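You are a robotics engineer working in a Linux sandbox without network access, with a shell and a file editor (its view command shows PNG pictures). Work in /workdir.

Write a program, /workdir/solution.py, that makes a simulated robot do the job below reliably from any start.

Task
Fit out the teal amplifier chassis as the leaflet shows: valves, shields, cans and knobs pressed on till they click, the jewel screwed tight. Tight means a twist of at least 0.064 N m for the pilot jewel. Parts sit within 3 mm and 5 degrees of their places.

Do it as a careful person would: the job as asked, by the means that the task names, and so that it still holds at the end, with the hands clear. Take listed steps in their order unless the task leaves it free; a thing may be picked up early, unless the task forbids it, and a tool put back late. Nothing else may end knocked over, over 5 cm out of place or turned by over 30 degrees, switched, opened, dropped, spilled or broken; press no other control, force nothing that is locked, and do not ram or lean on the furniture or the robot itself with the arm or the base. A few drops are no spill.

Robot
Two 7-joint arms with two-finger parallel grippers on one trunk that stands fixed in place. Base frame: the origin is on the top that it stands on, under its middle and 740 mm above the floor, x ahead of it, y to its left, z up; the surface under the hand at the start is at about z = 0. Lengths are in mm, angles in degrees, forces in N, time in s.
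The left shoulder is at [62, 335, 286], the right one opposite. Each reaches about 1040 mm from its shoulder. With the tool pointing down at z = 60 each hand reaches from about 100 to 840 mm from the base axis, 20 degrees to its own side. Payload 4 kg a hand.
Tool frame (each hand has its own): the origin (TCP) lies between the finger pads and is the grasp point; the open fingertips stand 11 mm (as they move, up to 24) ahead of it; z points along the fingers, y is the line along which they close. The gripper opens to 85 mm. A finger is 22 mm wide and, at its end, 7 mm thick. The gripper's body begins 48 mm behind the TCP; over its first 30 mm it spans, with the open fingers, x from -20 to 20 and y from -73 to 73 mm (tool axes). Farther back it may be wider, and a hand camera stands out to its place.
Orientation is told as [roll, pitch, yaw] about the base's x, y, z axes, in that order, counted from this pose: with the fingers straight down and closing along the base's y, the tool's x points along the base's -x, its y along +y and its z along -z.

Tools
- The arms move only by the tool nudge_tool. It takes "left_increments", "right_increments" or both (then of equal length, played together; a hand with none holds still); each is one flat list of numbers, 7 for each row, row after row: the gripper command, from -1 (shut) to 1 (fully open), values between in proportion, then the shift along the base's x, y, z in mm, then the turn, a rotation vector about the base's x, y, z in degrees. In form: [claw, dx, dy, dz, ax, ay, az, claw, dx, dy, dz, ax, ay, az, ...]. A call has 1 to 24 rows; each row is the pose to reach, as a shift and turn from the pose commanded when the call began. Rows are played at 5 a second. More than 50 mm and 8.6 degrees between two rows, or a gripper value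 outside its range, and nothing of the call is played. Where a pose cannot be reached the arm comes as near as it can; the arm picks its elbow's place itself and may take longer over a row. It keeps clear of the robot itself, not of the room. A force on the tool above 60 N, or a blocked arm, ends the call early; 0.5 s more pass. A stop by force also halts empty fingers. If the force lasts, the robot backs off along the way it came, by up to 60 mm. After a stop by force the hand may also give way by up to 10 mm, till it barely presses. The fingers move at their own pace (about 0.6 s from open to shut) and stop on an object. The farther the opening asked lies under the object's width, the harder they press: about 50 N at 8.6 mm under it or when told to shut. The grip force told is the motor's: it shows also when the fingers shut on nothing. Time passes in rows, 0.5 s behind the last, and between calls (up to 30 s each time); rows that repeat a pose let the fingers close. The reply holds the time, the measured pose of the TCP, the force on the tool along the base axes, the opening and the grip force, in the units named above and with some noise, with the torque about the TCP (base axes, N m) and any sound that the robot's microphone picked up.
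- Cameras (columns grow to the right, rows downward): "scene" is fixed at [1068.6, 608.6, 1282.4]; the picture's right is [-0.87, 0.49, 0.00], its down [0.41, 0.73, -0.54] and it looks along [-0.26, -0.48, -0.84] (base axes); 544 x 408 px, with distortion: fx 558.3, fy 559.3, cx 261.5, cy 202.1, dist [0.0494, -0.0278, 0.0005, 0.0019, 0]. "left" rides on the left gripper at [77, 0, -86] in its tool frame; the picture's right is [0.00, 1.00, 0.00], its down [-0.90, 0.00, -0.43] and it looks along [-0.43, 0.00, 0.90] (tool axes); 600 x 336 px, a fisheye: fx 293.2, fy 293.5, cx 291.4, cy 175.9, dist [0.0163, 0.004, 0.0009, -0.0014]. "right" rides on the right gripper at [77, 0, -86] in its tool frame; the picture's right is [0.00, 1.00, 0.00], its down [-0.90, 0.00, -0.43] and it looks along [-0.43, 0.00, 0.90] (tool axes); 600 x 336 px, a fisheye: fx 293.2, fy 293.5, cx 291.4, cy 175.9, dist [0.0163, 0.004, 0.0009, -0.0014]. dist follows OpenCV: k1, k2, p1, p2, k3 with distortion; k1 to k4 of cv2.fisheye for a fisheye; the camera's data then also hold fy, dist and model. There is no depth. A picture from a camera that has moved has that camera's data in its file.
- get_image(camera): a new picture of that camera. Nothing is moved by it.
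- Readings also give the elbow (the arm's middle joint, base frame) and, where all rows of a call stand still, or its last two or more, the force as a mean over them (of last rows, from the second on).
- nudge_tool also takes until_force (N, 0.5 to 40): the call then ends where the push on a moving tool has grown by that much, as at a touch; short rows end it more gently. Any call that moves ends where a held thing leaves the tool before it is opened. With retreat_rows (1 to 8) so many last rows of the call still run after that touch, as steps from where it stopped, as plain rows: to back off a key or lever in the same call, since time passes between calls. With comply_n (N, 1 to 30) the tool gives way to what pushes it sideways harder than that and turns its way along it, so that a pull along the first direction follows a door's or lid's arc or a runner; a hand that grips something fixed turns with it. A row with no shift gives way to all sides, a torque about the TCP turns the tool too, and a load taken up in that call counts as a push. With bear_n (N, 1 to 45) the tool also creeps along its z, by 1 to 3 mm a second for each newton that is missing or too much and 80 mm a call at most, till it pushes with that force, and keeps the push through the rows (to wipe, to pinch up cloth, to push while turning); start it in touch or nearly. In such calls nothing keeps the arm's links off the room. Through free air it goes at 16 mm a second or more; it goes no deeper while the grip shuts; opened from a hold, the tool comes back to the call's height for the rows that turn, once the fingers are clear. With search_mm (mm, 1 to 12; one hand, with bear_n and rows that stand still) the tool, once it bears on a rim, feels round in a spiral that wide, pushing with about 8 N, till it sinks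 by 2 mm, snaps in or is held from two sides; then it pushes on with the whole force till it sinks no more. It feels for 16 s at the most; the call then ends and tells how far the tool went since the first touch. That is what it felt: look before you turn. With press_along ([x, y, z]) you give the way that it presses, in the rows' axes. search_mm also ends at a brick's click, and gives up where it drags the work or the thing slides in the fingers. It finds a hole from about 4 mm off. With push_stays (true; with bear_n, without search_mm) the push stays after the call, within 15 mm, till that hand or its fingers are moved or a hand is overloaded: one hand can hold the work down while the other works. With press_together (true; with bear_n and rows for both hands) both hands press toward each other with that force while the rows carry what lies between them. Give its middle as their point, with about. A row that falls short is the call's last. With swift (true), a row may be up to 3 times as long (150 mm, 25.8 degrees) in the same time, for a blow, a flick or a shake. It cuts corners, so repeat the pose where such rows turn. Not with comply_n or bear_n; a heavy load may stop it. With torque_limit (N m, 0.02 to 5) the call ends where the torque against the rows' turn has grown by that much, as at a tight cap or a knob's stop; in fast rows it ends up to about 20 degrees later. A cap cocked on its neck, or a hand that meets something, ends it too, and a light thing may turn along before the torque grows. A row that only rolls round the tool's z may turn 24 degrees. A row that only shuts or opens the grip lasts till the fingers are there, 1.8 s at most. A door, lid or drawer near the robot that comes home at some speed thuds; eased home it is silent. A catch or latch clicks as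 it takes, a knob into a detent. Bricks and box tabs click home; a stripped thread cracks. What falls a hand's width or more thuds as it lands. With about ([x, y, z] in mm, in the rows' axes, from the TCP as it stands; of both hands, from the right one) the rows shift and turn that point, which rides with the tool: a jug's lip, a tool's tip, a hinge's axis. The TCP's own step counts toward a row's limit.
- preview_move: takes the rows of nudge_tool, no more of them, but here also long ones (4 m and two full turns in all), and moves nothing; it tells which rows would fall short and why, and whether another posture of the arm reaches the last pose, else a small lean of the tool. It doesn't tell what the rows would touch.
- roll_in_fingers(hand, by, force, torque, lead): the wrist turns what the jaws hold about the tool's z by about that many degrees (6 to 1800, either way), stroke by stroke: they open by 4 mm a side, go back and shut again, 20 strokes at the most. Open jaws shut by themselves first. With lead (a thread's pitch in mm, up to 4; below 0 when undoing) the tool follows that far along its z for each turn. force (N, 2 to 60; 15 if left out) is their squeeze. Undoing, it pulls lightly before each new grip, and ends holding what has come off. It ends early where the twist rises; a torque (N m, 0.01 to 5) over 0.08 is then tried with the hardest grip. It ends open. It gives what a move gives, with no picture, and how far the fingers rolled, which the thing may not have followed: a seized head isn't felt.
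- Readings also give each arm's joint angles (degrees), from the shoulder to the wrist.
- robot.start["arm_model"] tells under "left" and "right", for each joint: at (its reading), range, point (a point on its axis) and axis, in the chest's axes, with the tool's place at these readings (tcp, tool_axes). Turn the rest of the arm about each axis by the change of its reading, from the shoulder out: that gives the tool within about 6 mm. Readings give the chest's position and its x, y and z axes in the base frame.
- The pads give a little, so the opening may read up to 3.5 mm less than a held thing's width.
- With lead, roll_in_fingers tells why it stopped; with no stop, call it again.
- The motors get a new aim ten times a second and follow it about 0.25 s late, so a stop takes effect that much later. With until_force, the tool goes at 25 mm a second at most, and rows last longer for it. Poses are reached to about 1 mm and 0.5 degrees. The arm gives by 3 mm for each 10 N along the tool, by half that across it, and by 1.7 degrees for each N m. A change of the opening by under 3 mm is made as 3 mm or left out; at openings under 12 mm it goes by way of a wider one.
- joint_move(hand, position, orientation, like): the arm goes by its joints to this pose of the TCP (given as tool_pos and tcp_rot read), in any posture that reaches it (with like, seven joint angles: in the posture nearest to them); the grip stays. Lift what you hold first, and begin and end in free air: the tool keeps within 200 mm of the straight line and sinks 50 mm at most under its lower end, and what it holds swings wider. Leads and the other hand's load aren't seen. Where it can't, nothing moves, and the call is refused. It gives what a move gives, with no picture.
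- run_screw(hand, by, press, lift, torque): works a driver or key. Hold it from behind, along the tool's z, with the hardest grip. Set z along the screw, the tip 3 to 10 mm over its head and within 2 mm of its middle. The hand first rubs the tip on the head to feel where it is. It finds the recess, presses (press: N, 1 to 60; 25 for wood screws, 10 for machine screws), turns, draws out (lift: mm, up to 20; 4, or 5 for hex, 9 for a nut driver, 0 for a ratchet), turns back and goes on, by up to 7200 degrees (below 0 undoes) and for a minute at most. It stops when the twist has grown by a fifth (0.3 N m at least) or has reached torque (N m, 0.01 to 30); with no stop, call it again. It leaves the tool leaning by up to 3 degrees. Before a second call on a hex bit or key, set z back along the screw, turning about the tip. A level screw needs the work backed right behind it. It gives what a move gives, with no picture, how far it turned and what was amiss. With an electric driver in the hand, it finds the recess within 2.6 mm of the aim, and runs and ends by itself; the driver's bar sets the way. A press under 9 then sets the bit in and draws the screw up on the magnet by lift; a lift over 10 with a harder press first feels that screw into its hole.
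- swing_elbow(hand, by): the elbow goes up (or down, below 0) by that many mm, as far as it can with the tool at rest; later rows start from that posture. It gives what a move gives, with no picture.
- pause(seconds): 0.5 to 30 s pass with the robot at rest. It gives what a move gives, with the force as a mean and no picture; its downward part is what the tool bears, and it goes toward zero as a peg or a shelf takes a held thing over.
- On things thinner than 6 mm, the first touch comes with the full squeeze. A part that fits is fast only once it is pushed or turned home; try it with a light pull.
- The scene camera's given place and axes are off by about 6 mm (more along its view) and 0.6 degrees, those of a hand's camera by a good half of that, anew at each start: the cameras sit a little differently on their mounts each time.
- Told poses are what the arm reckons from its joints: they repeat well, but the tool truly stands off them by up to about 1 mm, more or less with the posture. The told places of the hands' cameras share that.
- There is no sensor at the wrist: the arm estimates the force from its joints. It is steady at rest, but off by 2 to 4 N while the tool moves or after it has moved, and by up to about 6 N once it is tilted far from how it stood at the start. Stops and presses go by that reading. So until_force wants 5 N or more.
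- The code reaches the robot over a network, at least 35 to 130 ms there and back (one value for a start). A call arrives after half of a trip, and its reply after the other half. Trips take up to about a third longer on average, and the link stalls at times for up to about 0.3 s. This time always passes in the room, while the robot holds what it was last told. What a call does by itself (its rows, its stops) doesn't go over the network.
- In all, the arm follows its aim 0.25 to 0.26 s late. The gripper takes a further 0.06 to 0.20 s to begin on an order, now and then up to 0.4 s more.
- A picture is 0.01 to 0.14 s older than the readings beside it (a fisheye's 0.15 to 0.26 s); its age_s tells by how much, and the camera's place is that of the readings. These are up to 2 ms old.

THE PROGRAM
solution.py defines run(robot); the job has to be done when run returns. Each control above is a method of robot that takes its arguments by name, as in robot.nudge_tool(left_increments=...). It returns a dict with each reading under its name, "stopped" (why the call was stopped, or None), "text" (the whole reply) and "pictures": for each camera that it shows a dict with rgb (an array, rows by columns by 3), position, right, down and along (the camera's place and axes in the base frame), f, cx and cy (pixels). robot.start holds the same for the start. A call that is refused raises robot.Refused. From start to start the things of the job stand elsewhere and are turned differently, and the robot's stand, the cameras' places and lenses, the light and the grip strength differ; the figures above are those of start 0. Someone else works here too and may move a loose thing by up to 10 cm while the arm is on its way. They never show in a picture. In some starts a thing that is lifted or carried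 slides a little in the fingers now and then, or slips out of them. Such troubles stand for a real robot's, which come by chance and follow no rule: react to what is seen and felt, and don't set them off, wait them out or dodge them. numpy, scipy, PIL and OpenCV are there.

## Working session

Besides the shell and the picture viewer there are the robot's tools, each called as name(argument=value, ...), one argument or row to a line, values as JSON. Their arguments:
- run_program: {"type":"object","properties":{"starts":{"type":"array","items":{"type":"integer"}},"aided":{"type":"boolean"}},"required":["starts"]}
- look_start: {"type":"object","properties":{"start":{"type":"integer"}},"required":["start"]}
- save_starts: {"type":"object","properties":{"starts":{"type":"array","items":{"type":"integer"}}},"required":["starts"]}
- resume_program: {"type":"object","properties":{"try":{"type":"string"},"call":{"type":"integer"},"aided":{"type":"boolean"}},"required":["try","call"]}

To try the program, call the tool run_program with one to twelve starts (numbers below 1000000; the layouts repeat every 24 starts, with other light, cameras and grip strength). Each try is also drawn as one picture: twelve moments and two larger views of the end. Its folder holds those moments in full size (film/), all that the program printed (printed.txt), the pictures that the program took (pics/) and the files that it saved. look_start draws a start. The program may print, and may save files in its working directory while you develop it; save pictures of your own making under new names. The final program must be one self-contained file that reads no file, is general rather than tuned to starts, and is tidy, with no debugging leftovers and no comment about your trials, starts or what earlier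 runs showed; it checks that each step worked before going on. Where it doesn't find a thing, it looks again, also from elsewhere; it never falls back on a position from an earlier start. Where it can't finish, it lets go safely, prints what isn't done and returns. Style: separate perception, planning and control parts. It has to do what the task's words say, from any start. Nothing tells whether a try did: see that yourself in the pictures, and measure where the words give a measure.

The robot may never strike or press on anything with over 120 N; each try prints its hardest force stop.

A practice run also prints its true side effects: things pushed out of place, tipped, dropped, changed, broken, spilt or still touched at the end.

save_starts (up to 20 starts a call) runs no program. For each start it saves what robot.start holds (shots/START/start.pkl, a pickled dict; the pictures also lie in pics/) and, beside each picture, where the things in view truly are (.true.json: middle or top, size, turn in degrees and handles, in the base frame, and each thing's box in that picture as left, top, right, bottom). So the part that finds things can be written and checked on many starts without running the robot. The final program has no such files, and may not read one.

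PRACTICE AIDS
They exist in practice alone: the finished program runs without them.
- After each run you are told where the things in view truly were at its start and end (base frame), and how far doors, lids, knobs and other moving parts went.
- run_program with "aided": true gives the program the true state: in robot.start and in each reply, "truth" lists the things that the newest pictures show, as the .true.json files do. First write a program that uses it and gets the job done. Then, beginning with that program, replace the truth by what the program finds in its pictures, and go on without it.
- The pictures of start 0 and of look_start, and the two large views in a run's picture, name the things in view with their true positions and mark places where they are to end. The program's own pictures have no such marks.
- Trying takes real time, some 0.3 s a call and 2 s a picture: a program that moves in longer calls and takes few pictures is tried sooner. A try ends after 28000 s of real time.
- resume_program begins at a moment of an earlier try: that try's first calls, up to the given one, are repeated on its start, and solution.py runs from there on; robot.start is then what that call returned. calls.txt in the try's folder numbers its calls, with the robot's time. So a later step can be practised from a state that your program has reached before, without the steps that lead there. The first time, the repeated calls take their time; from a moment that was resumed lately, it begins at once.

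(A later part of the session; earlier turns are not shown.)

```bash
cd /workdir && cat src/b1_camera.py src/b2_network.py src/b3_view.py src/b4_fit.py; head -c 900 src/z_weights.py; ls -la solution.py
```

```text
# ======================================================================================
# Perception
# ======================================================================================

def small_pose(values):
    """A pose from a shift and a rotation vector."""
    return pose_of(values[:3], Rotation.from_rotvec(values[3:], degrees=True).as_matrix())


class Fisheye:
    """The lens of a hand camera; points and rays are in the camera's axes."""

    def __init__(self, picture):
        self.focal = np.array([picture["f"], picture["fy"]])
        self.middle = np.array([picture["cx"], picture["cy"]])
        self.terms = np.append(picture["dist"][::-1], 1)

    def project(self, points):
        off_axis = np.arctan2(np.linalg.norm(points[..., :2], axis=-1), points[..., 2])
        bent = off_axis * np.polyval(self.terms, off_axis ** 2)
        return unit(points[..., :2]) * bent[..., None] * self.focal + self.middle

    def rays(self, pixels):
        flat = (pixels - self.middle) / self.focal
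        off_axis = bent = np.linalg.norm(flat, axis=-1, keepdims=True)
        for _ in range(5):
            off_axis = bent / np.polyval(self.terms, off_axis ** 2)
        return np.concatenate([unit(flat) * np.sin(off_axis), np.cos(off_axis)], axis=-1)


def finger_mask(lens, mount, opening, shape, load=None):
    """The pixels that the hand's own fingers may cover, and a load between them (in the tool's frame)."""
    tip, half = tip_ahead(opening), opening / 2
    blocks = ([(x, half + y, tip - back) for x in (-12, 12) for y, back in ((-0.5, -1), (8, -1), (15, 7), (-0.5, 39), (15, 39))],
              [(x, half + y, tip - back) for x in (-15, 15) for y, back in ((-1, 36), (16, 32), (30, 42), (32, 56), (0, 56))],
              [(x, y, z) for x in (-20, 20) for y, z in ((half - 1, tip - 38), (half + 12, tip - 38), (4, -70), (30, -70))],
              [(x, y, z) for x in (-12, 12) for y, z in ((half + 28, tip - 42), (half, tip - 50), (30, -80),
                                                         (62 + opening / 7, -62 - opening / 5))])
    if load:
        half_size = np.add([load.kind.radius, load.kind.radius, load.kind.length / 2], 4)
        blocks += (apply(load.frame, grid_of((-1, 1), repeat=3) * half_size),)
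    mask = np.zeros(shape, np.uint8)
    for block in blocks:
        for side in (1, -1):
            corners = apply(np.linalg.inv(CAMERA_IN_TOOL @ mount), np.array(block) * [1, side, 1])
            cv2.fillConvexPoly(mask, cv2.convexHull(np.round(lens.project(corners)).astype(np.int32)), 1)
    return cv2.dilate(mask, np.ones((5, 5))) > 0


# The network is a small U-net. A layer adds to its input ("same"), halves the picture ("down") or
# doubles it ("up"), and has so many filters, each of which is used in four quarter turns.
LAYERS = (("same", 8), ("down", 12), ("same", 12), ("down", 16), ("same", 16), ("down", 20), ("same", 20), ("same", 20),
          ("up", 16), ("same", 16), ("up", 12), ("same", 12), ("up", 8), ("same", 8), ("same", 8))
CLASSES = ("background",) + KINDS + ("leaflet", "cloth")


@functools.cache
def network_filters():
    """The filters and biases: of the first layer, of LAYERS, and of the four outputs from coarse to fine."""
    widths = [8] + [width for _, width in LAYERS]
    shapes = [(4, 4, 3, 1, 8)] + [(3, 3, a, 4, b) for a, b in itertools.pairwise(widths)]
    shapes += [(1, 1, width, 4, len(CLASSES) + 3) for width in (20, 16, 12, 8)]
    data, offset, filters = lzma.decompress(base64.b85decode("".join(WEIGHTS.split()))), 0, []
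    for shape in shapes:
        numbers = np.frombuffer(data, "<f4", 1 + shape[-1], offset)
        steps = np.frombuffer(data, np.int8, int(np.prod(shape)), offset + numbers.nbytes)
        offset += numbers.nbytes + steps.nbytes
        copies = [np.rot90(np.roll(steps.reshape(shape) * numbers[0], k, 3), k) for k in range(4)]
        filters.append((np.stack(copies, axis=-1).reshape(*shape[:2], -1, 4 * shape[-1]), np.repeat(numbers[1:], 4)))
    return filters


def convolve(maps, weights, bias, stride=1):
    padded = np.pad(maps, ((1, 1), (1, 1), (0, 0)))
    rows, columns = maps.shape[:2]
    result = np.tile(bias, (rows // stride, columns // stride, 1))
    for i, j in np.ndindex(weights.shape[:2]):
        result += padded[i:i + rows:stride, j:j + columns:stride] @ weights[i, j]
    return result


def read_out(fields):
    """Output fields, each in four quarter turns, as plain levels and, from the last two, the two parts of two arrows."""
    fields = fields.reshape(*fields.shape[:-1], -1, 4)
    arrows = (fields[..., -2:, [0, 3]] - fields[..., -2:, [2, 1]]) / 2
    return np.concatenate([fields[..., :-2, :].mean(axis=-1), arrows[..., 0, :], arrows[..., 1, :]], axis=-1)


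def segment(rgb):
    """For each cell of 2 x 2 pixels: the chance of each class, the way to its thing's middle and that thing's axis."""
    filters = network_filters()
    outputs = iter(filters[-4:])
    maps, skipped, total = convolve((np.sqrt(rgb / np.float32(255)) - 0.6) * 4, *filters[0], stride=2), [], 0
    for (step, _), layer in zip(LAYERS, filters[1:]):
        active = np.maximum(maps, 0)
        if step == "same":
            maps = maps + convolve(active, *layer)
        elif step == "down":
            skipped.append(maps)
            maps = convolve(cv2.resize(active, None, fx=0.5, fy=0.5), *layer)
        else:
            total = cv2.resize(total + active @ read_out(next(outputs)[0][0, 0]), None, fx=2, fy=2)
            maps = skipped.pop() + convolve(active, *layer).repeat(2, axis=0).repeat(2, axis=1)
    weights, bias = next(outputs)
    total += np.maximum(maps, 0) @ read_out(weights[0, 0]) + read_out(bias)
    odds = np.exp(total[..., :-5] - total[..., :-5].max(axis=-1, keepdims=True))
    return odds / odds.sum(axis=-1, keepdims=True), total[..., -4:-2] * 8, total[..., [-2, -1, -5]]


PIXELS_PER_MM = 1.5


@dataclass(eq=False)
class Camera:
    """A hand camera. The mount is its true pose in its told one."""
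    mount: np.ndarray = field(default_factory=lambda: np.eye(4))


@dataclass(eq=False)
class Sighting:
    """A thing in one view: its cells by kind, the ray to its middle and its axis (short where unsure)."""
    view: "View"
    cells: np.ndarray
    local_ray: np.ndarray
    local_axis: np.ndarray

    @property
    def kind(self):
        return KINDS[int(np.argmax(self.cells))]

    @property
    def ray(self):
        return self.view.pose[:3, :3] @ self.local_ray

    @property
    def axis(self):
        return self.view.pose[:3, :3] @ self.local_axis

    def at_height(self, z):
        return self.view.eye + self.ray * (z - self.view.eye[2]) / min(self.ray[2], -0.01)


class View:
    """What the network finds in a hand camera's picture of things that lie at about some distance."""

    def __init__(self, picture, camera, opening, distance, load=None):
        self.camera, self.lens, self.range = camera, Fisheye(picture), 1.7 * distance
        axes = np.column_stack([picture["right"], picture["down"], picture["along"]])
        self.told = pose_of(picture["position"], Rotation.from_matrix(axes).as_matrix())
        rgb = np.ascontiguousarray(picture["rgb"])
        scale = min(PIXELS_PER_MM * distance / picture["f"], 1.4)
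        size = [16 * round(pixels * scale / 16) for pixels in rgb.shape[1::-1]]
        method = cv2.INTER_AREA if scale < 0.9 else cv2.INTER_LINEAR
        chances, to_middle, axes = segment(cv2.resize(rgb, size, interpolation=method))
        self.cell = 2 * np.divide(rgb.shape[1::-1], size)
        hidden = finger_mask(self.lens, camera.mount, opening, rgb.shape[:2], load) | (cv2.blur(rgb, (5, 5)).max(axis=-1) < 3)
        self.clear = cv2.resize(hidden.astype(np.float32), chances.shape[1::-1], interpolation=cv2.INTER_AREA) == 0
        self.clear[[0, -1]] = self.clear[:, [0, -1]] = False
        cells = np.dstack(np.indices(self.clear.shape)[::-1])
        self.part_chance = chances[..., 1:1 + len(PART_KINDS)].sum(axis=-1)
        fixture_chance = chances[..., 1:1 + len(KINDS)].sum(axis=-1) - self.part_chance
        self.sightings, self.outlines = [], {}
        for loose, chance, usable in ((True, self.part_chance, self.clear),
                                      (False, fixture_chance, self.clear & (self.part_chance < 0.3))):
            inside = usable & (chance > 0.5)
            self.sightings += self._group((cells + to_middle)[inside], chances[inside], axes[inside])
            self.outlines[loose] = self._trace(chance, usable, cells, cells + to_middle)
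        self.percent = np.round(100 * chances).astype(np.uint8)

    @property
    def pose(self):
        return self.told @ self.camera.mount

    @property
    def eye(self):
        return self.pose[:3, 3]

    def _rays(self, cells):
        return self.lens.rays((cells + 0.5) * self.cell - 0.5)

    def _group(self, votes, chances, axes):
        """Things are where many cells agree on a middle."""
        margin = 12
        heap = np.zeros(np.add(self.clear.shape, 2 * margin), np.float32)
        np.add.at(heap, tuple(np.clip(np.round(votes[:, ::-1]).astype(int) + margin, 0, np.subtract(heap.shape, 1)).T), 1)
        heap = cv2.GaussianBlur(heap, (0, 0), 2)
        peaks = np.argwhere((heap == cv2.dilate(heap, np.ones((9, 9)))) & (heap > 0.35))[:, ::-1] - margin
        if not len(peaks):
            return []
        distances = np.linalg.norm(votes[:, None] - peaks, axis=-1)
        sightings = []
        for k in range(len(peaks)):
            members = (distances.argmin(axis=1) == k) & (distances[:, k] < 7)
            if members.sum() >= 12:
                ray = self._rays(np.median(votes[members], axis=0))
                to_ray = turn(np.cross(UP, ray), angle_between(UP, ray))
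                sightings.append(Sighting(self, chances[members, 1:1 + len(KINDS)].sum(axis=0), ray,
                                          to_ray @ axes[members].mean(axis=0)))
        return sightings

    def _trace(self, chance, usable, cells, votes):
        """Rays to where the chance passes one half, and to the middle of the thing that each point belongs to."""
        points, middles = [], []
        for a, b in itertools.permutations((slice(1, None), slice(None, -1))):
            for inner, outer in ((a, b), ((slice(None), a), (slice(None), b))):
                edge = usable[inner] & usable[outer] & (chance[inner] > 0.5) & (chance[outer] <= 0.5)
                share = (chance[inner][edge] - 0.5) / (chance[inner][edge] - chance[outer][edge])
                points.append(cells[inner][edge] + share[:, None] * (cells[outer][edge] - cells[inner][edge]))
                middles.append(votes[inner][edge])
        return self._rays(np.concatenate(points)), self._rays(np.concatenate(middles))

    def sample(self, values, points):
        """A map's values where points appear, and whether each point is within range and in the picture's clear part."""
        local = (np.asarray(points) - self.eye) @ self.pose[:3, :3]
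        cells = np.clip((self.lens.project(local) + 0.5) / self.cell, 0, np.subtract(self.clear.shape[::-1], 1)).astype(int)
        rows, columns = cells[..., 1], cells[..., 0]
        return values[rows, columns], self.clear[rows, columns] & (np.linalg.norm(local, axis=-1) < self.range)

    def chance_of(self, name):
        return self.percent[..., CLASSES.index(name)] / np.float32(100)

    def outline_near(self, body, reach, most=70):
        """Rays (camera axes) of the outline points that belong to a body and lie within reach of its outline."""
        rays, middles = self.outlines[body.kind in PART_KINDS]
        local = body.moved(np.linalg.inv(self.pose))
        rays = rays[np.linalg.norm(middles * np.linalg.norm(local.centre) - local.centre, axis=1)
                    < reach + 6 + body.kind.length / 6]
        rays = rays[abs(outline_gap(local, np.zeros(3), rays)) < reach]
        return rays[np.linspace(0, len(rays) - 1, min(len(rays), most)).astype(int)]


def outline_gap(body, eyes, rays):
    """How far each ray passes outside a body's outline; below 0 it meets the body."""
    around = np.linspace(0, 2 * np.pi, 32, endpoint=False)
    across = unit(np.cross(rays, body.axis + 1e-6))
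    lengthwise = np.cross(rays, across)
    foot = body.at(0) - eyes
    beside = dot(across, foot)[:, None] * np.cos(around) + dot(lengthwise, foot)[:, None] * np.sin(around)
    rise = (lengthwise @ body.axis)[:, None] * np.sin(around)
    girth = np.sqrt(np.maximum(1 - rise ** 2, 0))
    extents = [functools.reduce(np.maximum, (height * rise + radius * girth for height, radius in piece))
               for piece in body.kind.pieces]
    return np.min([-(beside + extent).min(axis=1) for extent in extents], axis=0)


Fit = collections.namedtuple("Fit", "values explained covariance")


def fit_outlines(build, spread, views, reaches=(6, 2.5)):
    """Fit the values, from zero, for which the bodies of build(values) match the outlines in the views.

    The spread tells how far each value is expected to be from zero. The fit tells how many outline points it explains.
    """
    fit = Fit(np.zeros(len(spread)), 0, None)
    for reach in reaches:
        traced = [[view.outline_near(body, reach) for view in views] for body in build(fit.values)]
        count = sum(len(rays) for per_view in traced for rays in per_view)

        def misfit(trial):
            bodies, poses = build(trial), [view.pose for view in views]
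            gaps = [outline_gap(body, np.repeat([pose[:3, 3] for pose in poses], [len(rays) for rays in per_view], axis=0),
                                np.concatenate([rays @ pose[:3, :3].T for rays, pose in zip(per_view, poses)]))
                    for body, per_view in zip(bodies, traced)]
            gaps = np.concatenate(gaps) / (reach / 5)
            return np.concatenate([np.sign(gaps) * np.sqrt(np.log1p(gaps ** 2)) * reach / 5, trial / spread])

        if count < 8:
            return Fit(fit.values, 0, None)
        result = least_squares(misfit, fit.values, x_scale=spread, ftol=1e-3, max_nfev=12)
        fit = Fit(result.x, int(np.sum(abs(result.fun[:count]) < 0.7)), np.linalg.inv(result.jac.T @ result.jac))
    return fit


def fit_body(body, views, spread=(6, 6, 6, 20, 20), **options):
    """A body fitted to its outlines, and the number of points that it explains."""
    frame = frame_along(body.axis)

    def build(values):
        return [Body(body.kind, body.centre + values[:3], unit(frame @ [*np.radians(values[3:]), 1]))]

    fit = fit_outlines(build, np.array(spread, float), views, **options)
    return build(fit.values)[0], fit.explained


def meeting_point(sightings):
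    """The point nearest to the sightings' rays, and its largest distance from one of them."""
    across = np.array([np.eye(3) - np.outer(s.ray, s.ray) for s in sightings])
    eyes = np.array([s.view.eye for s in sightings])
    point = np.linalg.lstsq(across.sum(axis=0), np.einsum("nij,nj->i", across, eyes), rcond=None)[0]
    return point, np.linalg.norm(np.einsum("nij,nj->ni", across, point - eyes), axis=1).max()


def match_sightings(sightings):
    """Group the sightings of one thing from different views, the best borne out groups first."""
    eyes, rays = np.array([s.view.eye for s in sightings]), np.array([s.ray for s in sightings])
    shares = unit([s.cells for s in sightings])
    groups = []
    for i, j in itertools.combinations(range(len(sightings)), 2):
        if shares[i] @ shares[j] < 0.4 or sightings[i].view is sightings[j].view or angle_between(rays[i], rays[j]) < 10:
            continue
        point, miss = meeting_point([sightings[i], sightings[j]])
        if miss < 5 and 0 < point[2] < 125:
            misses = np.linalg.norm(np.cross(point - eyes, rays), axis=1)
            near = [k for k in np.argsort(-misses) if misses[k] < 8 and shares[k] @ (shares[i] + shares[j]) > 0.6]
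            group = list({sightings[k].view: k for k in near}.values())
            groups.append((np.sum(1 - misses[group] / 12) - max(point[2] - 35, 0) / 200, group))
    free, result = set(range(len(sightings))), []
    for _, group in sorted(groups, reverse=True):
        if len(group) > 1 and free.issuperset(group):
            free -= set(group)
            result.append([sightings[k] for k in group])
    return result


def body_from(group, views):
    """The body that a group of sightings shows; its `sureness` tells how clear it is which end is its foot."""
    kind = KINDS[int(np.argmax(sum(s.cells for s in group)))]
    centre, voted = meeting_point(group)[0], sum(s.axis for s in group)
    start = Body(kind, centre, unit(voted))
    if np.linalg.norm(voted) < 0.75 * len(group):
        trials = [start] + [Body(kind, centre, turn(UP, yaw)[:, 0]) for yaw in range(0, 180, 20)]
        start = max(trials, key=lambda trial: sum(len(view.outline_near(trial, 2.5, 1000)) for view in views))
    body, explained = fit_body(start, views)
    if body.axis @ voted < 0:
        body, explained = fit_body(Body(kind, body.centre, -body.axis), views)
    body.sureness, body.evidence = float(body.axis @ voted), explained
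    return body


def find_layout(template, views):
    """The level pose in which most of a template's bodies are sighted, and how many of them are."""
    heights = {body.kind: body.centre[2] for body in template}
    sightings = [s for view in views for s in view.sightings if s.kind in heights and s.ray[2] < -0.45]
    if len(sightings) < 2:
        return None, 0
    points = np.array([s.at_height(heights[s.kind])[:2] for s in sightings])
    own = np.array([body.centre[:2] for body in template])
    alike = np.array([[s.kind is body.kind for body in template] for s in sightings])
    best = (0, None, None)
    for yaw in range(0, 360, 2):
        origins = (points[:, None] - own @ turn(UP, yaw)[:2, :2].T)[alike]
        support = np.maximum(1 - np.sum((origins[:, None] - origins) ** 2, axis=-1) / 14 ** 2, 0)
        k = np.argmax(support.sum(axis=1))
        if support[k].sum() > best[0]:
            best = (support[k].sum(), level_pose(*np.average(origins, 0, support[k]), yaw), support[k] > 0)
    return best[1], len(set(np.nonzero(alike)[1][best[2]]))


def fit_layout(pose, template, views, reaches=(8, 4, 2)):
    """A template's level pose, refined, and the number of outline points that it explains."""
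    def build(values):
        return [body.moved(pose @ level_pose(*values)) for body in template]

    fit = fit_outlines(build, np.array([5, 5, 2]), views, reaches)
    return pose @ level_pose(*fit.values), fit.explained


class Tracker:
    """A Kalman filter for the chassis' level pose and the mounts of the two cameras, fed with close views of the chassis.

    A view tells where its camera is in relation to the chassis. The arm's own reckoning is a little off, differently
    in each posture, and the chassis creeps as it is worked on.
    """

    MOUNT_SPREAD, ARM_SPREAD = np.repeat((4, 0.8), 3), np.repeat((0.6, 0.18), 3)
    CREEP, NUDGE = 0.1, 5.0

    def __init__(self, cameras):
        self.cameras = cameras
        self.covariance = np.diag(np.concatenate([np.zeros(3), self.MOUNT_SPREAD, self.MOUNT_SPREAD]) ** 2)

    def loosen(self, distance):
        """Allow for the chassis having moved by about some distance."""
        self.covariance[:3, :3] += np.diag([distance, distance, distance / 4]) ** 2

    def correct(self, chassis, landmarks, view, reaches):
        """The chassis' pose after taking in a view; the cameras' mounts are corrected on the way."""
        seen = np.linalg.inv(view.pose) @ chassis

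        def build(values):
            return [body.moved(view.pose @ np.linalg.inv(small_pose(values)) @ seen) for body in landmarks]

        fit = fit_outlines(build, 1.5 * self.MOUNT_SPREAD, [view], reaches)
        if fit.explained < 50:
            return chassis
        effect = np.zeros((6, 3))
        effect[:3, :2], effect[:3, 2], effect[3:, 2] = seen[:3, :2], np.radians(np.cross(seen[:3, 3], seen[:3, 2])), seen[:3, 2]
        effect = np.hstack([-effect] + [np.eye(6) * (camera is view.camera) for camera in self.cameras])
        noise = fit.covariance + np.diag(self.ARM_SPREAD ** 2)
        self.loosen(self.CREEP)
        gain = self.covariance @ effect.T @ np.linalg.inv(effect @ self.covariance @ effect.T + noise)
        self.covariance -= gain @ effect @ self.covariance
        shift, *corrections = np.split(gain @ fit.values, (3, 9))
        for camera, correction in zip(self.cameras, corrections):
            camera.mount = camera.mount @ small_pose(correction)
        return chassis @ level_pose(*shift)


def centred_in_hand(body, tool):
    """A body in the tool's frame, once the closing fingers have drawn it to their middle."""
    local = body.moved(np.linalg.inv(tool))
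    return Body(body.kind, local.centre * [1, 0, 1], unit(local.axis * ([0, 1, 0] if abs(local.axis[1]) > 0.7 else [1, 0, 1])))


def find_slide(part, view):
    """How far a held part has slid down from where it is thought to be; 0 unless the view shows that clearly."""
    drops = np.arange(-2, 27, 2)
    support = np.array([len(view.outline_near(Body(part.kind, part.centre - UP * drop, part.axis), 1.8, 1000)) for drop in drops])
    lower = drops >= 4
    return drops[lower][np.argmax(support[lower])] if support[lower].max() > 1.3 * support[~lower].max() + 15 else 0


# The network's weights in steps of a size per layer, packed by LZMA and written in base 85.
WEIGHTS = """
{Wp48S^xk9=GL@E0stWa8~^|S5YJf5;j0Yq{r~^~Hdqm#n}yO1na<zQ3yr5<6iE;^9w*1BmOkTvtb>|ZR55d^;6LISqe+W=bU8iDqD)~=;Fh_z9&+~Dt2{4z
TCOMm{8uI5z%*UR8~20F0u0iDxp9o&@&-MhnADdNGo5>epyF**R9m`oSh1r>oYsxUqtIug{!G<St35=>2KqWqk>yQ7b2a+f6<m}_4R4ou*~#)OB?UX{71RFR
G-lC*cFSfGYL(HlIfg=4=TkixhmLL8M)GNf&~%Z!*i$exwworBDna<c{MWb#n*ds9uKMHQZHFgoyq>Q_&r3@Dn8YuSCCz_Ti_?<)di(H~Jn6{6xnMInH)o(4
fMbJ*fP=<2cjmqZwg^c|O74M_a0+>uFpy{kQC-}HI-6AvZkp6Fv^IqGuFm`?qs7VIr^HM(!QzOH9YOy#sMfwA+O`j52MjLaQ^n%_e;&(L;(IJq2PB0Xw+%XI
6e4st1Xqa}!zz-`(4UVK`z+N|<ok#|f<GU*u{#=pjM4_SKTIbm1FV?6WDfFa!|e7!M%SA2d=kq1kxW<7KTACMVRMZQ(LHJmp+nJ<bZzw^>qM+R0CpI4YQBy?
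fS|m)9P0axrfC{8LtY5mYINJL>whB?6T#s>Ud??@!%|fEtM1VidHNL?a;Bp|)1?SL$D{F{(+$Q8=ML7KHQcCL;Z@>0xC*NarpBgYgd0*m)p}~`d14UFVN@3g
@D*M{_f)`xQ`b7hFs>DR)fs7saiu6&1qmyP@&ktDXibb~0_NgFFGT0@xHx+TS7*2#-rw-r--r-- 1 agent agent 183742 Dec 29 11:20 solution.py
```

run_program(
  starts=[157,158,160,161,162,164,165,166,167,168,169,170],
)

```text
start 157: the program ran to its end; ended at 1920 s after 862 calls; force stops 0; side effects: none; picture: runs/054_start157/film.png
truly, at the start (base frame, mm): valve amplifier chassis middle [533.0, -16.0, 62.0], turned -99.0 degrees; small valve middle [594.0, 280.0, 22.0], turned -95.0 degrees; small valve middle [523.0, 392.0, 10.0], turned -102.0 degrees; small valve middle [594.0, 336.0, 22.0], turned 35.0 degrees; valve shield middle [625.0, 220.0, 43.0], turned -90.0 degrees; valve shield middle [629.0, 370.0, 13.0], turned -48.0 degrees; valve shield middle [528.0, -452.0, 13.0], turned 135.0 degrees; power valve middle [737.0, -317.0, 30.0], turned -109.0 degrees; power valve middle [408.0, 311.0, 24.0], turned 146.0 degrees; rectifier valve middle [727.0, -239.0, 28.0], turned 97.0 degrees; capacitor can middle [341.0, -292.0, 16.0], turned 13.0 degrees; capacitor can middle [364.0, -193.0, 16.0], turned -62.0 degrees; control knob middle [666.0, -419.0, 22.0], turned 115.0 degrees; control knob middle [646.0, -327.0, 22.0], turned -4.0 degrees; control knob middle [674.0, 249.0, 22.0], turned -87.0 degrees; control knob middle [700.0, 152.0, 22.0], turned 24.0 degrees
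truly, at the end (base frame, mm): valve amplifier chassis middle [534.0, -16.0, 62.0], turned -99.0 degrees; valve shield middle [536.0, -17.0, 88.0], turned 53.0 degrees; valve shield middle [516.0, -139.0, 88.0], turned -109.0 degrees; valve shield middle [526.0, -78.0, 88.0], turned 133.0 degrees; power valve middle [597.0, -39.0, 105.0], turned -65.0 degrees; power valve middle [586.0, -106.0, 105.0], turned 34.0 degrees; rectifier valve middle [608.0, 28.0, 98.0], turned -80.0 degrees; capacitor can middle [552.0, 123.0, 88.0], turned 91.0 degrees; capacitor can middle [541.0, 55.0, 88.0], turned -60.0 degrees; control knob middle [471.0, -18.0, 70.0], turned -1.0 degrees; control knob middle [480.0, 43.0, 70.0], turned -50.0 degrees; control knob middle [461.0, -79.0, 70.0], turned -14.0 degrees; control knob middle [451.0, -141.0, 70.0], turned 144.0 degrees; pilot jewel middle [491.0, 132.0, 71.0], turned -23.0 degrees; red patch lead middle [600.0, -496.0, 3.0]; green patch plug middle [393.0, 424.0, 7.0], turned 80.0 degrees
All parts are fitted.

start 158: the program ran to its end; ended at 1945 s after 916 calls; force stops 0; side effects: none; picture: runs/054_start158/film.png
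truly, at the start (base frame, mm): valve amplifier chassis middle [595.0, -16.0, 62.0], turned 79.0 degrees; small valve middle [512.0, 308.0, 22.0], turned -22.0 degrees; small valve middle [674.0, 255.0, 22.0], turned -93.0 degrees; small valve middle [585.0, 297.0, 22.0], turned -141.0 degrees; valve shield middle [446.0, 364.0, 18.0], turned 133.0 degrees; valve shield middle [647.0, 324.0, 25.0], turned -164.0 degrees; valve shield middle [577.0, -282.0, 25.0], turned -156.0 degrees; power valve middle [383.0, -305.0, 18.0], turned 114.0 degrees; power valve middle [475.0, 220.0, 60.0], turned -90.0 degrees; rectifier valve middle [722.0, -326.0, 28.0], turned -42.0 degrees; capacitor can middle [436.0, -489.0, 16.0], turned 44.0 degrees; capacitor can middle [657.0, -379.0, 28.0], turned 13.0 degrees; control knob middle [566.0, -456.0, 12.0], turned -56.0 degrees; control knob middle [762.0, -425.0, 15.0], turned 47.0 degrees; control knob middle [700.0, 220.0, 22.0], turned -90.0 degrees; control knob middle [575.0, 360.0, 10.0], turned 147.0 degrees
truly, at the end (base frame, mm): valve amplifier chassis middle [596.0, -16.0, 62.0], turned 79.0 degrees; valve shield middle [594.0, -16.0, 88.0], turned 111.0 degrees; valve shield middle [618.0, 106.0, 88.0], turned 79.0 degrees; valve shield middle [606.0, 45.0, 88.0], turned -95.0 degrees; power valve middle [547.0, 75.0, 105.0], turned -70.0 degrees; power valve middle [534.0, 9.0, 105.0], turned 104.0 degrees; rectifier valve middle [520.0, -58.0, 98.0], turned 161.0 degrees; capacitor can middle [573.0, -154.0, 88.0], turned -156.0 degrees; capacitor can middle [586.0, -87.0, 88.0], turned -106.0 degrees; control knob middle [671.0, 45.0, 70.0], turned 131.0 degrees; control knob middle [659.0, -16.0,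 70.0], turned 115.0 degrees; control knob middle [683.0, 105.0, 70.0], turned -157.0 degrees; control knob middle [647.0, -77.0, 70.0], turned 41.0 degrees; pilot jewel middle [634.0, -166.0, 71.0], turned 139.0 degrees; red patch lead middle [600.0, -496.0, 3.0]; green patch plug middle [393.0, 424.0, 7.0], turned 80.0 degrees
All parts are fitted.

start 160: the program ran to its end; ended at 2252 s after 1133 calls; force stops 0; side effects: none; picture: runs/054_start160/film.png
truly, at the start (base frame, mm): valve amplifier chassis middle [674.0, 55.0, 62.0], turned -167.0 degrees; small valve middle [701.0, 261.0, 22.0], turned 106.0 degrees; small valve middle [691.0, 390.0, 22.0], turned -66.0 degrees; small valve middle [568.0, 262.0, 22.0], turned -92.0 degrees; valve shield middle [633.0, 272.0, 25.0], turned -98.0 degrees; valve shield middle [537.0, 455.0, 21.0], turned 178.0 degrees; valve shield middle [751.0, -260.0, 25.0], turned -137.0 degrees; power valve middle [734.0, -340.0, 18.0], turned -91.0 degrees; power valve middle [755.0, 406.0, 30.0], turned -19.0 degrees; rectifier valve middle [642.0, -365.0, 16.0], turned -80.0 degrees; capacitor can middle [747.0, -144.0, 28.0], turned -139.0 degrees; capacitor can middle [826.0, -213.0, 28.0], turned -94.0 degrees; control knob middle [539.0, -182.0, 22.0], turned 31.0 degrees; control knob middle [531.0, -353.0, 10.0], turned -39.0 degrees; control knob middle [643.0, 468.0, 10.0], turned 150.0 degrees; control knob middle [772.0, 304.0, 22.0], turned -54.0 degrees
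truly, at the end (base frame, mm): valve amplifier chassis middle [676.0, 54.0, 62.0], turned -168.0 degrees; small valve middle [555.0, 26.0, 86.0], turned 147.0 degrees; small valve middle [615.0, 39.0, 86.0], turned 101.0 degrees; small valve middle [676.0, 52.0, 88.0], turned 102.0 degrees; valve shield middle [615.0, 39.0, 88.0], turned 109.0 degrees; valve shield middle [555.0, 26.0, 88.0], turned -152.0 degrees; valve shield middle [676.0, 53.0, 88.0], turned 59.0 degrees; power valve middle [612.0, -27.0, 105.0], turned -85.0 degrees; power valve middle [678.0, -13.0, 105.0], turned -125.0 degrees; rectifier valve middle [744.0, 2.0, 98.0], turned 70.0 degrees; capacitor can middle [811.0, 89.0, 88.0], turned 76.0 degrees; capacitor can middle [745.0, 74.0, 88.0], turned 84.0 degrees; control knob middle [650.0, 112.0, 70.0], turned -88.0 degrees; control knob middle [529.0, 86.0, 70.0], turned -144.0 degrees; control knob middle [590.0, 99.0, 70.0], turned 110.0 degrees; control knob middle [711.0, 126.0, 70.0], turned 161.0 degrees
rectifier valve: the part is caught
rectifier valve: the part is not where it was
All parts are fitted.

start 161: the program ran to its end; ended at 1854 s after 841 calls; force stops 0; side effects: none; picture: runs/054_start161/film.png
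truly, at the start (base frame, mm): valve amplifier chassis middle [567.0, 51.0, 62.0], turned -4.0 degrees; small valve middle [443.0, 327.0, 22.0], turned 71.0 degrees; small valve middle [594.0, 357.0, 10.0], turned -113.0 degrees; small valve middle [608.0, 194.0, 22.0], turned 84.0 degrees; valve shield middle [585.0, 250.0, 25.0], turned 133.0 degrees; valve shield middle [665.0, 261.0, 25.0], turned 88.0 degrees; valve shield middle [544.0, -257.0, 25.0], turned -119.0 degrees; power valve middle [625.0, -465.0, 20.0], turned 179.0 degrees; power valve middle [475.0, 220.0, 60.0], turned -90.0 degrees; rectifier valve middle [332.0, -257.0, 16.0], turned -8.0 degrees; capacitor can middle [739.0, -449.0, 16.0], turned -147.0 degrees; capacitor can middle [442.0, -347.0, 27.0], turned -94.0 degrees; control knob middle [503.0, -330.0, 22.0], turned 5.0 degrees; control knob middle [490.0, -442.0, 12.0], turned 178.0 degrees; control knob middle [520.0, 360.0, 10.0], turned -159.0 degrees; control knob middle [703.0, 360.0, 10.0], turned 139.0 degrees
truly, at the end (base frame, mm): valve amplifier chassis middle [568.0, 51.0, 62.0], turned -4.0 degrees; small valve middle [630.0, 48.0, 86.0], turned -64.0 degrees; small valve middle [568.0, 53.0, 86.0], turned -138.0 degrees; valve shield middle [691.0, 43.0, 88.0], turned -71.0 degrees; valve shield middle [568.0, 53.0, 88.0], turned -55.0 degrees; valve shield middle [630.0, 48.0, 88.0], turned -169.0 degrees; power valve middle [584.0, 116.0, 105.0], turned -25.0 degrees; power valve middle [652.0, 111.0, 105.0], turned 56.0 degrees; rectifier valve middle [517.0, 121.0, 98.0], turned -3.0 degrees; capacitor can middle [428.0, 57.0, 88.0], turned -65.0 degrees; capacitor can middle [495.0, 52.0, 88.0], turned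 -143.0 degrees; control knob middle [699.0, -21.0, 70.0], turned -86.0 degrees; control knob middle [513.0, -7.0, 70.0], turned 104.0 degrees; control knob middle [637.0, -17.0, 70.0], turned -69.0 degrees; control knob middle [575.0, -12.0, 70.0], turned -86.0 degrees; pilot jewel middle [423.0, -5.0, 71.0], turned -60.0 degrees
All parts are fitted.

start 162: the program ran to its end; ended at 1944 s after 901 calls; force stops 0; side effects: none; picture: runs/054_start162/film.png
truly, at the start (base frame, mm): valve amplifier chassis middle [615.0, 10.0, 62.0], turned 90.0 degrees; small valve middle [574.0, 418.0, 10.0], turned 61.0 degrees; small valve middle [647.0, 234.0, 22.0], turned 56.0 degrees; small valve middle [497.0, 424.0, 10.0], turned 151.0 degrees; valve shield middle [607.0, 219.0, 25.0], turned -113.0 degrees; valve shield middle [645.0, 369.0, 25.0], turned -140.0 degrees; valve shield middle [585.0, -293.0, 25.0], turned -92.0 degrees; power valve middle [519.0, -440.0, 18.0], turned -82.0 degrees; power valve middle [525.0, 270.0, 60.0], turned -90.0 degrees; rectifier valve middle [736.0, -388.0, 16.0], turned 88.0 degrees; capacitor can middle [356.0, -221.0, 16.0], turned 153.0 degrees; capacitor can middle [465.0, -209.0, 23.0], turned 147.0 degrees; control knob middle [552.0, -219.0, 22.0], turned -137.0 degrees; control knob middle [814.0, -196.0, 15.0], turned -23.0 degrees; control knob middle [751.0, 253.0, 22.0], turned 55.0 degrees; control knob middle [720.0, 339.0, 22.0], turned -5.0 degrees
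truly, at the end (base frame, mm): valve amplifier chassis middle [616.0, 9.0, 62.0], turned 90.0 degrees; small valve middle [614.0, 71.0, 86.0], turned 71.0 degrees; small valve middle [614.0, 9.0, 86.0], turned -64.0 degrees; valve shield middle [614.0, 133.0, 88.0], turned 56.0 degrees; valve shield middle [614.0, 9.0, 88.0], turned 26.0 degrees; valve shield middle [614.0, 71.0, 88.0], turned 86.0 degrees; power valve middle [550.0, 89.0, 105.0], turned 22.0 degrees; power valve middle [550.0, 21.0, 105.0], turned 150.0 degrees; rectifier valve middle [550.0, -47.0, 98.0], turned -124.0 degrees; capacitor can middle [620.0, -131.0, 88.0], turned -179.0 degrees; capacitor can middle [620.0, -63.0, 88.0], turned -78.0 degrees; control knob middle [678.0, -41.0, 70.0], turned 148.0 degrees; control knob middle [678.0, 145.0, 70.0], turned -5.0 degrees; control knob middle [678.0, 83.0, 70.0], turned 41.0 degrees; control knob middle [678.0, 21.0, 70.0], turned -73.0 degrees; pilot jewel middle [682.0, -131.0, 71.0], turned 19.0 degrees
capacitor can: the part is not where it was
All parts are fitted.

start 164: the program ran to its end; ended at 1894 s after 926 calls; force stops 0; side effects: none; picture: runs/054_start164/film.png
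truly, at the start (base frame, mm): valve amplifier chassis middle [535.0, -63.0, 62.0], turned -96.0 degrees; small valve middle [444.0, 365.0, 12.0], turned 151.0 degrees; small valve middle [603.0, 368.0, 10.0], turned 38.0 degrees; small valve middle [515.0, 321.0, 22.0], turned 31.0 degrees; valve shield middle [688.0, 226.0, 25.0], turned 110.0 degrees; valve shield middle [435.0, 282.0, 25.0], turned 168.0 degrees; valve shield middle [624.0, -323.0, 25.0], turned -91.0 degrees; power valve middle [475.0, -375.0, 60.0], turned -90.0 degrees; power valve middle [475.0, 220.0, 60.0], turned -90.0 degrees; rectifier valve middle [342.0, -282.0, 16.0], turned -32.0 degrees; capacitor can middle [765.0, -442.0, 16.0], turned 78.0 degrees; capacitor can middle [492.0, -453.0, 16.0], turned 124.0 degrees; control knob middle [672.0, -464.0, 10.0], turned 83.0 degrees; control knob middle [767.0, -268.0, 10.0], turned -134.0 degrees; control knob middle [633.0, 364.0, 10.0], turned 45.0 degrees; control knob middle [697.0, 159.0, 22.0], turned -8.0 degrees
truly, at the end (base frame, mm): valve amplifier chassis middle [536.0, -63.0, 62.0], turned -96.0 degrees; valve shield middle [531.0, -125.0, 88.0], turned 177.0 degrees; valve shield middle [538.0, -63.0, 88.0], turned 154.0 degrees; valve shield middle [525.0, -187.0, 88.0], turned -152.0 degrees; power valve middle [600.0, -82.0, 105.0], turned -68.0 degrees; power valve middle [593.0, -150.0, 105.0], turned -102.0 degrees; rectifier valve middle [607.0, -14.0, 98.0], turned 131.0 degrees; capacitor can middle [539.0, 9.0, 88.0], turned 171.0 degrees; capacitor can middle [547.0, 77.0, 88.0], turned 125.0 degrees; control knob middle [473.0, -68.0, 70.0], turned 23.0 degrees; control knob middle [460.0, -192.0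, 70.0], turned 152.0 degrees; control knob middle [466.0, -130.0, 70.0], turned -45.0 degrees; control knob middle [479.0, -7.0, 70.0], turned -4.0 degrees; pilot jewel middle [485.0, 83.0, 71.0], turned -79.0 degrees; red patch lead middle [600.0, -495.0, 3.0]; green patch plug middle [393.0, 424.0, 7.0], turned 80.0 degrees
valve shield: something is in the part's way
All parts are fitted.

start 165: the program ran to its end; ended at 2018 s after 1039 calls; force stops 0; side effects: none; picture: runs/054_start165/film.png
truly, at the start (base frame, mm): valve amplifier chassis middle [615.0, -40.0, 62.0], turned 90.0 degrees; small valve middle [574.0, 257.0, 22.0], turned 148.0 degrees; small valve middle [713.0, 279.0, 22.0], turned -6.0 degrees; small valve middle [690.0, 233.0, 22.0], turned 23.0 degrees; valve shield middle [683.0, 376.0, 15.0], turned -165.0 degrees; valve shield middle [511.0, 355.0, 21.0], turned 132.0 degrees; valve shield middle [705.0, -421.0, 25.0], turned -83.0 degrees; power valve middle [706.0, -461.0, 18.0], turned 88.0 degrees; power valve middle [525.0, 220.0, 60.0], turned -90.0 degrees; rectifier valve middle [773.0, -368.0, 28.0], turned 112.0 degrees; capacitor can middle [553.0, -348.0, 28.0], turned 25.0 degrees; capacitor can middle [425.0, -370.0, 16.0], turned -151.0 degrees; control knob middle [568.0, -272.0, 22.0], turned -130.0 degrees; control knob middle [812.0, -265.0, 16.0], turned 169.0 degrees; control knob middle [751.0, 323.0, 22.0], turned 142.0 degrees; control knob middle [689.0, 187.0, 22.0], turned -7.0 degrees
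truly, at the end (base frame, mm): valve amplifier chassis middle [616.0, -40.0, 62.0], turned 90.0 degrees; valve shield middle [614.0, 22.0, 88.0], turned -94.0 degrees; valve shield middle [614.0, -40.0, 88.0], turned -168.0 degrees; valve shield middle [614.0, 84.0, 88.0], turned 173.0 degrees; power valve middle [551.0, 40.0, 105.0], turned 111.0 degrees; power valve middle [550.0, -28.0, 105.0], turned -37.0 degrees; rectifier valve middle [550.0, -96.0, 98.0], turned 131.0 degrees; capacitor can middle [620.0, -180.0, 88.0], turned -62.0 degrees; capacitor can middle [620.0, -112.0, 88.0], turned 34.0 degrees; control knob middle [678.0, -90.0, 70.0], turned 170.0 degrees; control knob middle [678.0, 96.0, 70.0], turned -97.0 degrees; control knob middle [678.0, -28.0, 70.0], turned 129.0 degrees; control knob middle [678.0, 34.0, 70.0], turned -53.0 degrees; pilot jewel middle [682.0, -180.0, 71.0], turned -165.0 degrees; green patch plug middle [443.0, 424.0, 7.0], turned 80.0 degrees; orange band t-shirt middle [306.0, -445.0, 40.0], its own corners (two of the hem, then the upper outer ends) [[304.0, -375.0, 1.0], [338.0, -454.0, 2.0], [209.0, -456.0, 1.0], [376.0, -387.0, 1.0]], the middle of its top edge [249.0, -518.0, 9.0], 16% lying open
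valve shield: something is in the part's way
capacitor can: the part did not find the mouth of its mount
All parts are fitted.

start 166: the program ran to its end; ended at 2134 s after 1025 calls; force stops 0; side effects: none; picture: runs/054_start166/film.png
truly, at the start (base frame, mm): valve amplifier chassis middle [615.0, -77.0, 62.0], turned 86.0 degrees; small valve middle [702.0, 199.0, 22.0], turned -24.0 degrees; small valve middle [662.0, 281.0, 22.0], turned -108.0 degrees; small valve middle [438.0, 169.0, 22.0], turned -98.0 degrees; valve shield middle [577.0, 173.0, 25.0], turned -43.0 degrees; valve shield middle [520.0, 340.0, 25.0], turned 28.0 degrees; valve shield middle [623.0, -457.0, 15.0], turned -179.0 degrees; power valve middle [632.0, -314.0, 30.0], turned 161.0 degrees; power valve middle [649.0, 154.0, 30.0], turned -28.0 degrees; rectifier valve middle [362.0, -290.0, 16.0], turned 36.0 degrees; capacitor can middle [456.0, -443.0, 21.0], turned -91.0 degrees; capacitor can middle [383.0, -364.0, 16.0], turned -119.0 degrees; control knob middle [580.0, -358.0, 22.0], turned 65.0 degrees; control knob middle [735.0, -443.0, 10.0], turned -170.0 degrees; control knob middle [507.0, 159.0, 22.0], turned -147.0 degrees; control knob middle [644.0, 354.0, 16.0], turned 45.0 degrees
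truly, at the end (base frame, mm): valve amplifier chassis middle [616.0, -77.0, 62.0], turned 86.0 degrees; valve shield middle [614.0, -77.0, 88.0], turned -109.0 degrees; valve shield middle [619.0, -15.0, 88.0], turned 14.0 degrees; valve shield middle [624.0, 47.0, 88.0], turned -179.0 degrees; power valve middle [552.0, -60.0, 105.0], turned 132.0 degrees; power valve middle [557.0, 8.0, 105.0], turned 103.0 degrees; rectifier valve middle [546.0, -128.0, 98.0], turned -21.0 degrees; capacitor can middle [610.0, -217.0, 88.0], turned 11.0 degrees; capacitor can middle [615.0, -149.0, 88.0], turned 32.0 degrees; control knob middle [679.0, -70.0, 70.0], turned -19.0 degrees; control knob middle [688.0, 54.0, 70.0], turned -100.0 degrees; control knob middle [684.0, -8.0, 70.0], turned 163.0 degrees; control knob middle [674.0, -131.0, 70.0], turned -140.0 degrees; pilot jewel middle [672.0, -221.0, 71.0], turned 116.0 degrees; red patch lead middle [600.0, -496.0, 3.0]; green patch plug middle [393.0, 424.0, 7.0], turned 80.0 degrees
valve shield: the part slipped out
All parts are fitted.

start 167: the program ran to its end; ended at 2117 s after 963 calls; force stops 0; side effects: none; picture: runs/054_start167/film.png
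truly, at the start (base frame, mm): valve amplifier chassis middle [627.0, 27.0, 62.0], turned 66.0 degrees; small valve middle [584.0, 409.0, 15.0], turned 28.0 degrees; small valve middle [524.0, 405.0, 16.0], turned 143.0 degrees; small valve middle [748.0, 380.0, 22.0], turned 1.0 degrees; valve shield middle [624.0, 364.0, 25.0], turned -115.0 degrees; valve shield middle [683.0, 412.0, 13.0], turned -178.0 degrees; valve shield middle [622.0, -272.0, 25.0], turned 134.0 degrees; power valve middle [653.0, -407.0, 25.0], turned -65.0 degrees; power valve middle [525.0, 270.0, 60.0], turned -90.0 degrees; rectifier valve middle [729.0, -282.0, 28.0], turned -174.0 degrees; capacitor can middle [784.0, -393.0, 16.0], turned 56.0 degrees; capacitor can middle [486.0, -411.0, 16.0], turned -156.0 degrees; control knob middle [579.0, -369.0, 22.0], turned -2.0 degrees; control knob middle [814.0, -228.0, 10.0], turned 84.0 degrees; control knob middle [617.0, 301.0, 22.0], turned -90.0 degrees; control knob middle [701.0, 357.0, 22.0], turned 79.0 degrees
truly, at the end (base frame, mm): valve amplifier chassis middle [628.0, 27.0, 62.0], turned 66.0 degrees; small valve middle [651.0, 85.0, 86.0], turned -36.0 degrees; small valve middle [626.0, 28.0, 86.0], turned 116.0 degrees; valve shield middle [651.0, 85.0, 88.0], turned -141.0 degrees; valve shield middle [626.0, 28.0, 88.0], turned -70.0 degrees; valve shield middle [677.0, 141.0, 88.0], turned -109.0 degrees; power valve middle [573.0, 65.0, 105.0], turned -115.0 degrees; power valve middle [600.0, 127.0, 105.0], turned 65.0 degrees; rectifier valve middle [545.0, 3.0, 98.0], turned 161.0 degrees; capacitor can middle [602.0, -40.0, 88.0], turned -175.0 degrees; capacitor can middle [575.0, -102.0, 88.0],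 turned -45.0 degrees; control knob middle [689.0, 13.0, 70.0], turned -99.0 degrees; control knob middle [664.0, -44.0, 70.0], turned 59.0 degrees; control knob middle [740.0, 126.0, 70.0], turned 164.0 degrees; control knob middle [715.0, 70.0, 70.0], turned -36.0 degrees; pilot jewel middle [631.0, -128.0, 71.0], turned 82.0 degrees
power valve: the part is not where it was
capacitor can: the part slipped out
All parts are fitted.

start 168: the program ran to its end; ended at 2046 s after 946 calls; force stops 0; side effects: none; picture: runs/054_start168/film.png
truly, at the start (base frame, mm): valve amplifier chassis middle [580.0, 24.0, 62.0], turned 13.0 degrees; small valve middle [463.0, 369.0, 10.0], turned 87.0 degrees; small valve middle [671.0, 194.0, 22.0], turned 172.0 degrees; small valve middle [679.0, 272.0, 22.0], turned 97.0 degrees; valve shield middle [618.0, 274.0, 25.0], turned 146.0 degrees; valve shield middle [624.0, 328.0, 25.0], turned -59.0 degrees; valve shield middle [450.0, -268.0, 25.0], turned 153.0 degrees; power valve middle [510.0, -462.0, 18.0], turned 136.0 degrees; power valve middle [539.0, 382.0, 18.0], turned 92.0 degrees; rectifier valve middle [614.0, -441.0, 16.0], turned -83.0 degrees; capacitor can middle [567.0, -335.0, 28.0], turned -75.0 degrees; capacitor can middle [689.0, -451.0, 16.0], turned -179.0 degrees; control knob middle [749.0, -433.0, 16.0], turned -127.0 degrees; control knob middle [727.0, -292.0, 22.0], turned -12.0 degrees; control knob middle [497.0, 266.0, 22.0], turned 31.0 degrees; control knob middle [691.0, 371.0, 12.0], turned -179.0 degrees
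truly, at the end (base frame, mm): valve amplifier chassis middle [581.0, 24.0, 62.0], turned 13.0 degrees; small valve middle [581.0, 26.0, 86.0], turned -68.0 degrees; small valve middle [641.0, 40.0, 86.0], turned -142.0 degrees; valve shield middle [701.0, 54.0, 88.0], turned 63.0 degrees; valve shield middle [641.0, 40.0, 88.0], turned -180.0 degrees; valve shield middle [581.0, 26.0, 88.0], turned -55.0 degrees; power valve middle [578.0, 91.0, 105.0], turned -68.0 degrees; power valve middle [644.0, 106.0, 105.0], turned 49.0 degrees; rectifier valve middle [511.0, 75.0, 98.0], turned 156.0 degrees; capacitor can middle [446.0, -13.0, 88.0], turned -161.0 degrees; capacitor can middle [512.0, 3.0, 88.0], turned -64.0 degrees; control knob middle [607.0, -34.0, 70.0], turned 76.0 degrees; control knob middle [668.0, -20.0, 70.0], turned 4.0 degrees; control knob middle [728.0, -5.0, 70.0], turned -119.0 degrees; control knob middle [547.0, -48.0, 70.0], turned -149.0 degrees; pilot jewel middle [460.0, -73.0, 71.0], turned -159.0 degrees
All parts are fitted.

start 169: the program ran to its end; ended at 2169 s after 1030 calls; force stops 0; side effects: none; picture: runs/054_start169/film.png
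truly, at the start (base frame, mm): valve amplifier chassis middle [565.0, -102.0, 62.0], turned 180.0 degrees; small valve middle [643.0, 370.0, 10.0], turned 91.0 degrees; small valve middle [439.0, 296.0, 22.0], turned -41.0 degrees; small valve middle [537.0, 167.0, 22.0], turned -59.0 degrees; valve shield middle [505.0, 382.0, 13.0], turned -142.0 degrees; valve shield middle [515.0, 214.0, 25.0], turned 169.0 degrees; valve shield middle [393.0, -273.0, 13.0], turned -155.0 degrees; power valve middle [391.0, -352.0, 18.0], turned 163.0 degrees; power valve middle [686.0, 152.0, 30.0], turned -37.0 degrees; rectifier valve middle [700.0, -343.0, 28.0], turned 157.0 degrees; capacitor can middle [761.0, -279.0, 24.0], turned -29.0 degrees; capacitor can middle [411.0, -436.0, 19.0], turned -77.0 degrees; control knob middle [492.0, -238.0, 22.0], turned 156.0 degrees; control knob middle [611.0, -341.0, 22.0], turned 109.0 degrees; control knob middle [491.0, 170.0, 22.0], turned 178.0 degrees; control knob middle [544.0, 362.0, 10.0], turned 80.0 degrees
truly, at the end (base frame, mm): valve amplifier chassis middle [566.0, -103.0, 62.0], turned 180.0 degrees; small valve middle [442.0, -105.0, 86.0], turned 86.0 degrees; valve shield middle [566.0, -105.0, 88.0], turned -159.0 degrees; valve shield middle [504.0, -104.0, 88.0], turned 45.0 degrees; valve shield middle [442.0, -104.0, 88.0], turned -16.0 degrees; power valve middle [486.0, -168.0, 105.0], turned 56.0 degrees; power valve middle [554.0, -169.0, 105.0], turned 101.0 degrees; rectifier valve middle [622.0, -169.0, 98.0], turned 101.0 degrees; capacitor can middle [706.0, -99.0, 88.0], turned -56.0 degrees; capacitor can middle [638.0, -99.0, 88.0], turned 134.0 degrees; control knob middle [492.0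, -40.0, 70.0], turned -74.0 degrees; control knob middle [616.0, -41.0, 70.0], turned -11.0 degrees; control knob middle [554.0, -41.0, 70.0], turned -121.0 degrees; control knob middle [430.0, -40.0, 70.0], turned 45.0 degrees; pilot jewel middle [706.0, -37.0, 71.0], turned 107.0 degrees; red patch lead middle [600.0, -496.0, 3.0]
power valve: the part slipped out
power valve: no part is at hand
capacitor can: the part is not where it was
capacitor can: the part did not find the mouth of its mount
All parts are fitted.

start 170: the program ran to its end; ended at 2264 s after 1052 calls; force stops 0; side effects: none; picture: runs/054_start170/film.png
truly, at the start (base frame, mm): valve amplifier chassis middle [687.0, 79.0, 62.0], turned 178.0 degrees; small valve middle [542.0, 397.0, 22.0], turned 145.0 degrees; small valve middle [675.0, 452.0, 10.0], turned -96.0 degrees; small valve middle [604.0, 260.0, 22.0], turned 40.0 degrees; valve shield middle [795.0, 428.0, 25.0], turned 83.0 degrees; valve shield middle [546.0, 496.0, 13.0], turned 145.0 degrees; valve shield middle [500.0, -288.0, 13.0], turned -147.0 degrees; power valve middle [755.0, -368.0, 18.0], turned -91.0 degrees; power valve middle [553.0, 263.0, 30.0], turned -29.0 degrees; rectifier valve middle [474.0, -108.0, 16.0], turned -37.0 degrees; capacitor can middle [807.0, -254.0, 28.0], turned 139.0 degrees; capacitor can middle [643.0, -235.0, 28.0], turned 109.0 degrees; control knob middle [543.0, -345.0, 12.0], turned -172.0 degrees; control knob middle [798.0, -133.0, 22.0], turned 47.0 degrees; control knob middle [670.0, 299.0, 22.0], turned 74.0 degrees; control knob middle [676.0, 350.0, 22.0], turned -77.0 degrees
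truly, at the end (base frame, mm): valve amplifier chassis middle [688.0, 79.0, 62.0], turned 178.0 degrees; small valve middle [626.0, 79.0, 86.0], turned 101.0 degrees; small valve middle [564.0, 80.0, 86.0], turned 86.0 degrees; small valve middle [688.0, 77.0, 86.0], turned 117.0 degrees; valve shield middle [626.0, 79.0, 88.0], turned 72.0 degrees; valve shield middle [688.0, 77.0, 88.0], turned 72.0 degrees; valve shield middle [564.0, 80.0, 88.0], turned -50.0 degrees; power valve middle [606.0, 15.0, 105.0], turned -138.0 degrees; power valve middle [674.0, 13.0, 105.0], turned -126.0 degrees; rectifier valve middle [742.0, 12.0, 98.0], turned -48.0 degrees; capacitor can middle [760.0, 81.0, 88.0], turned -161.0 degrees; capacitor can middle [828.0, 79.0, 88.0], turned 131.0 degrees; control knob middle [554.0, 145.0, 70.0], turned 80.0 degrees; control knob middle [616.0, 143.0, 70.0], turned 31.0 degrees; control knob middle [678.0, 141.0, 70.0], turned -14.0 degrees; control knob middle [740.0, 140.0, 70.0], turned -167.0 degrees
small valve: the part does not go into its mount
All parts are fitted.
```

```bash
cd /workdir; ls runs/054_start160; head -5 runs/054_start160/calls.txt | cut -c1-300; grep -n -i "snap\|pop\|heard" runs/054_start160/calls.txt | cut -c1-200 | head -40; cat runs/054_start160/printed.txt
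```

```text
calls.txt
film
film.png
pics
printed.txt
solution.py
1 1.8 s swing_elbow
2 7.2 s nudge_tool
3 9.0 s nudge_tool
4 9.9 s nudge_tool
5 11.6 s swing_elbow
rectifier valve: the part is caught
rectifier valve: the part is not where it was
All parts are fitted.
```

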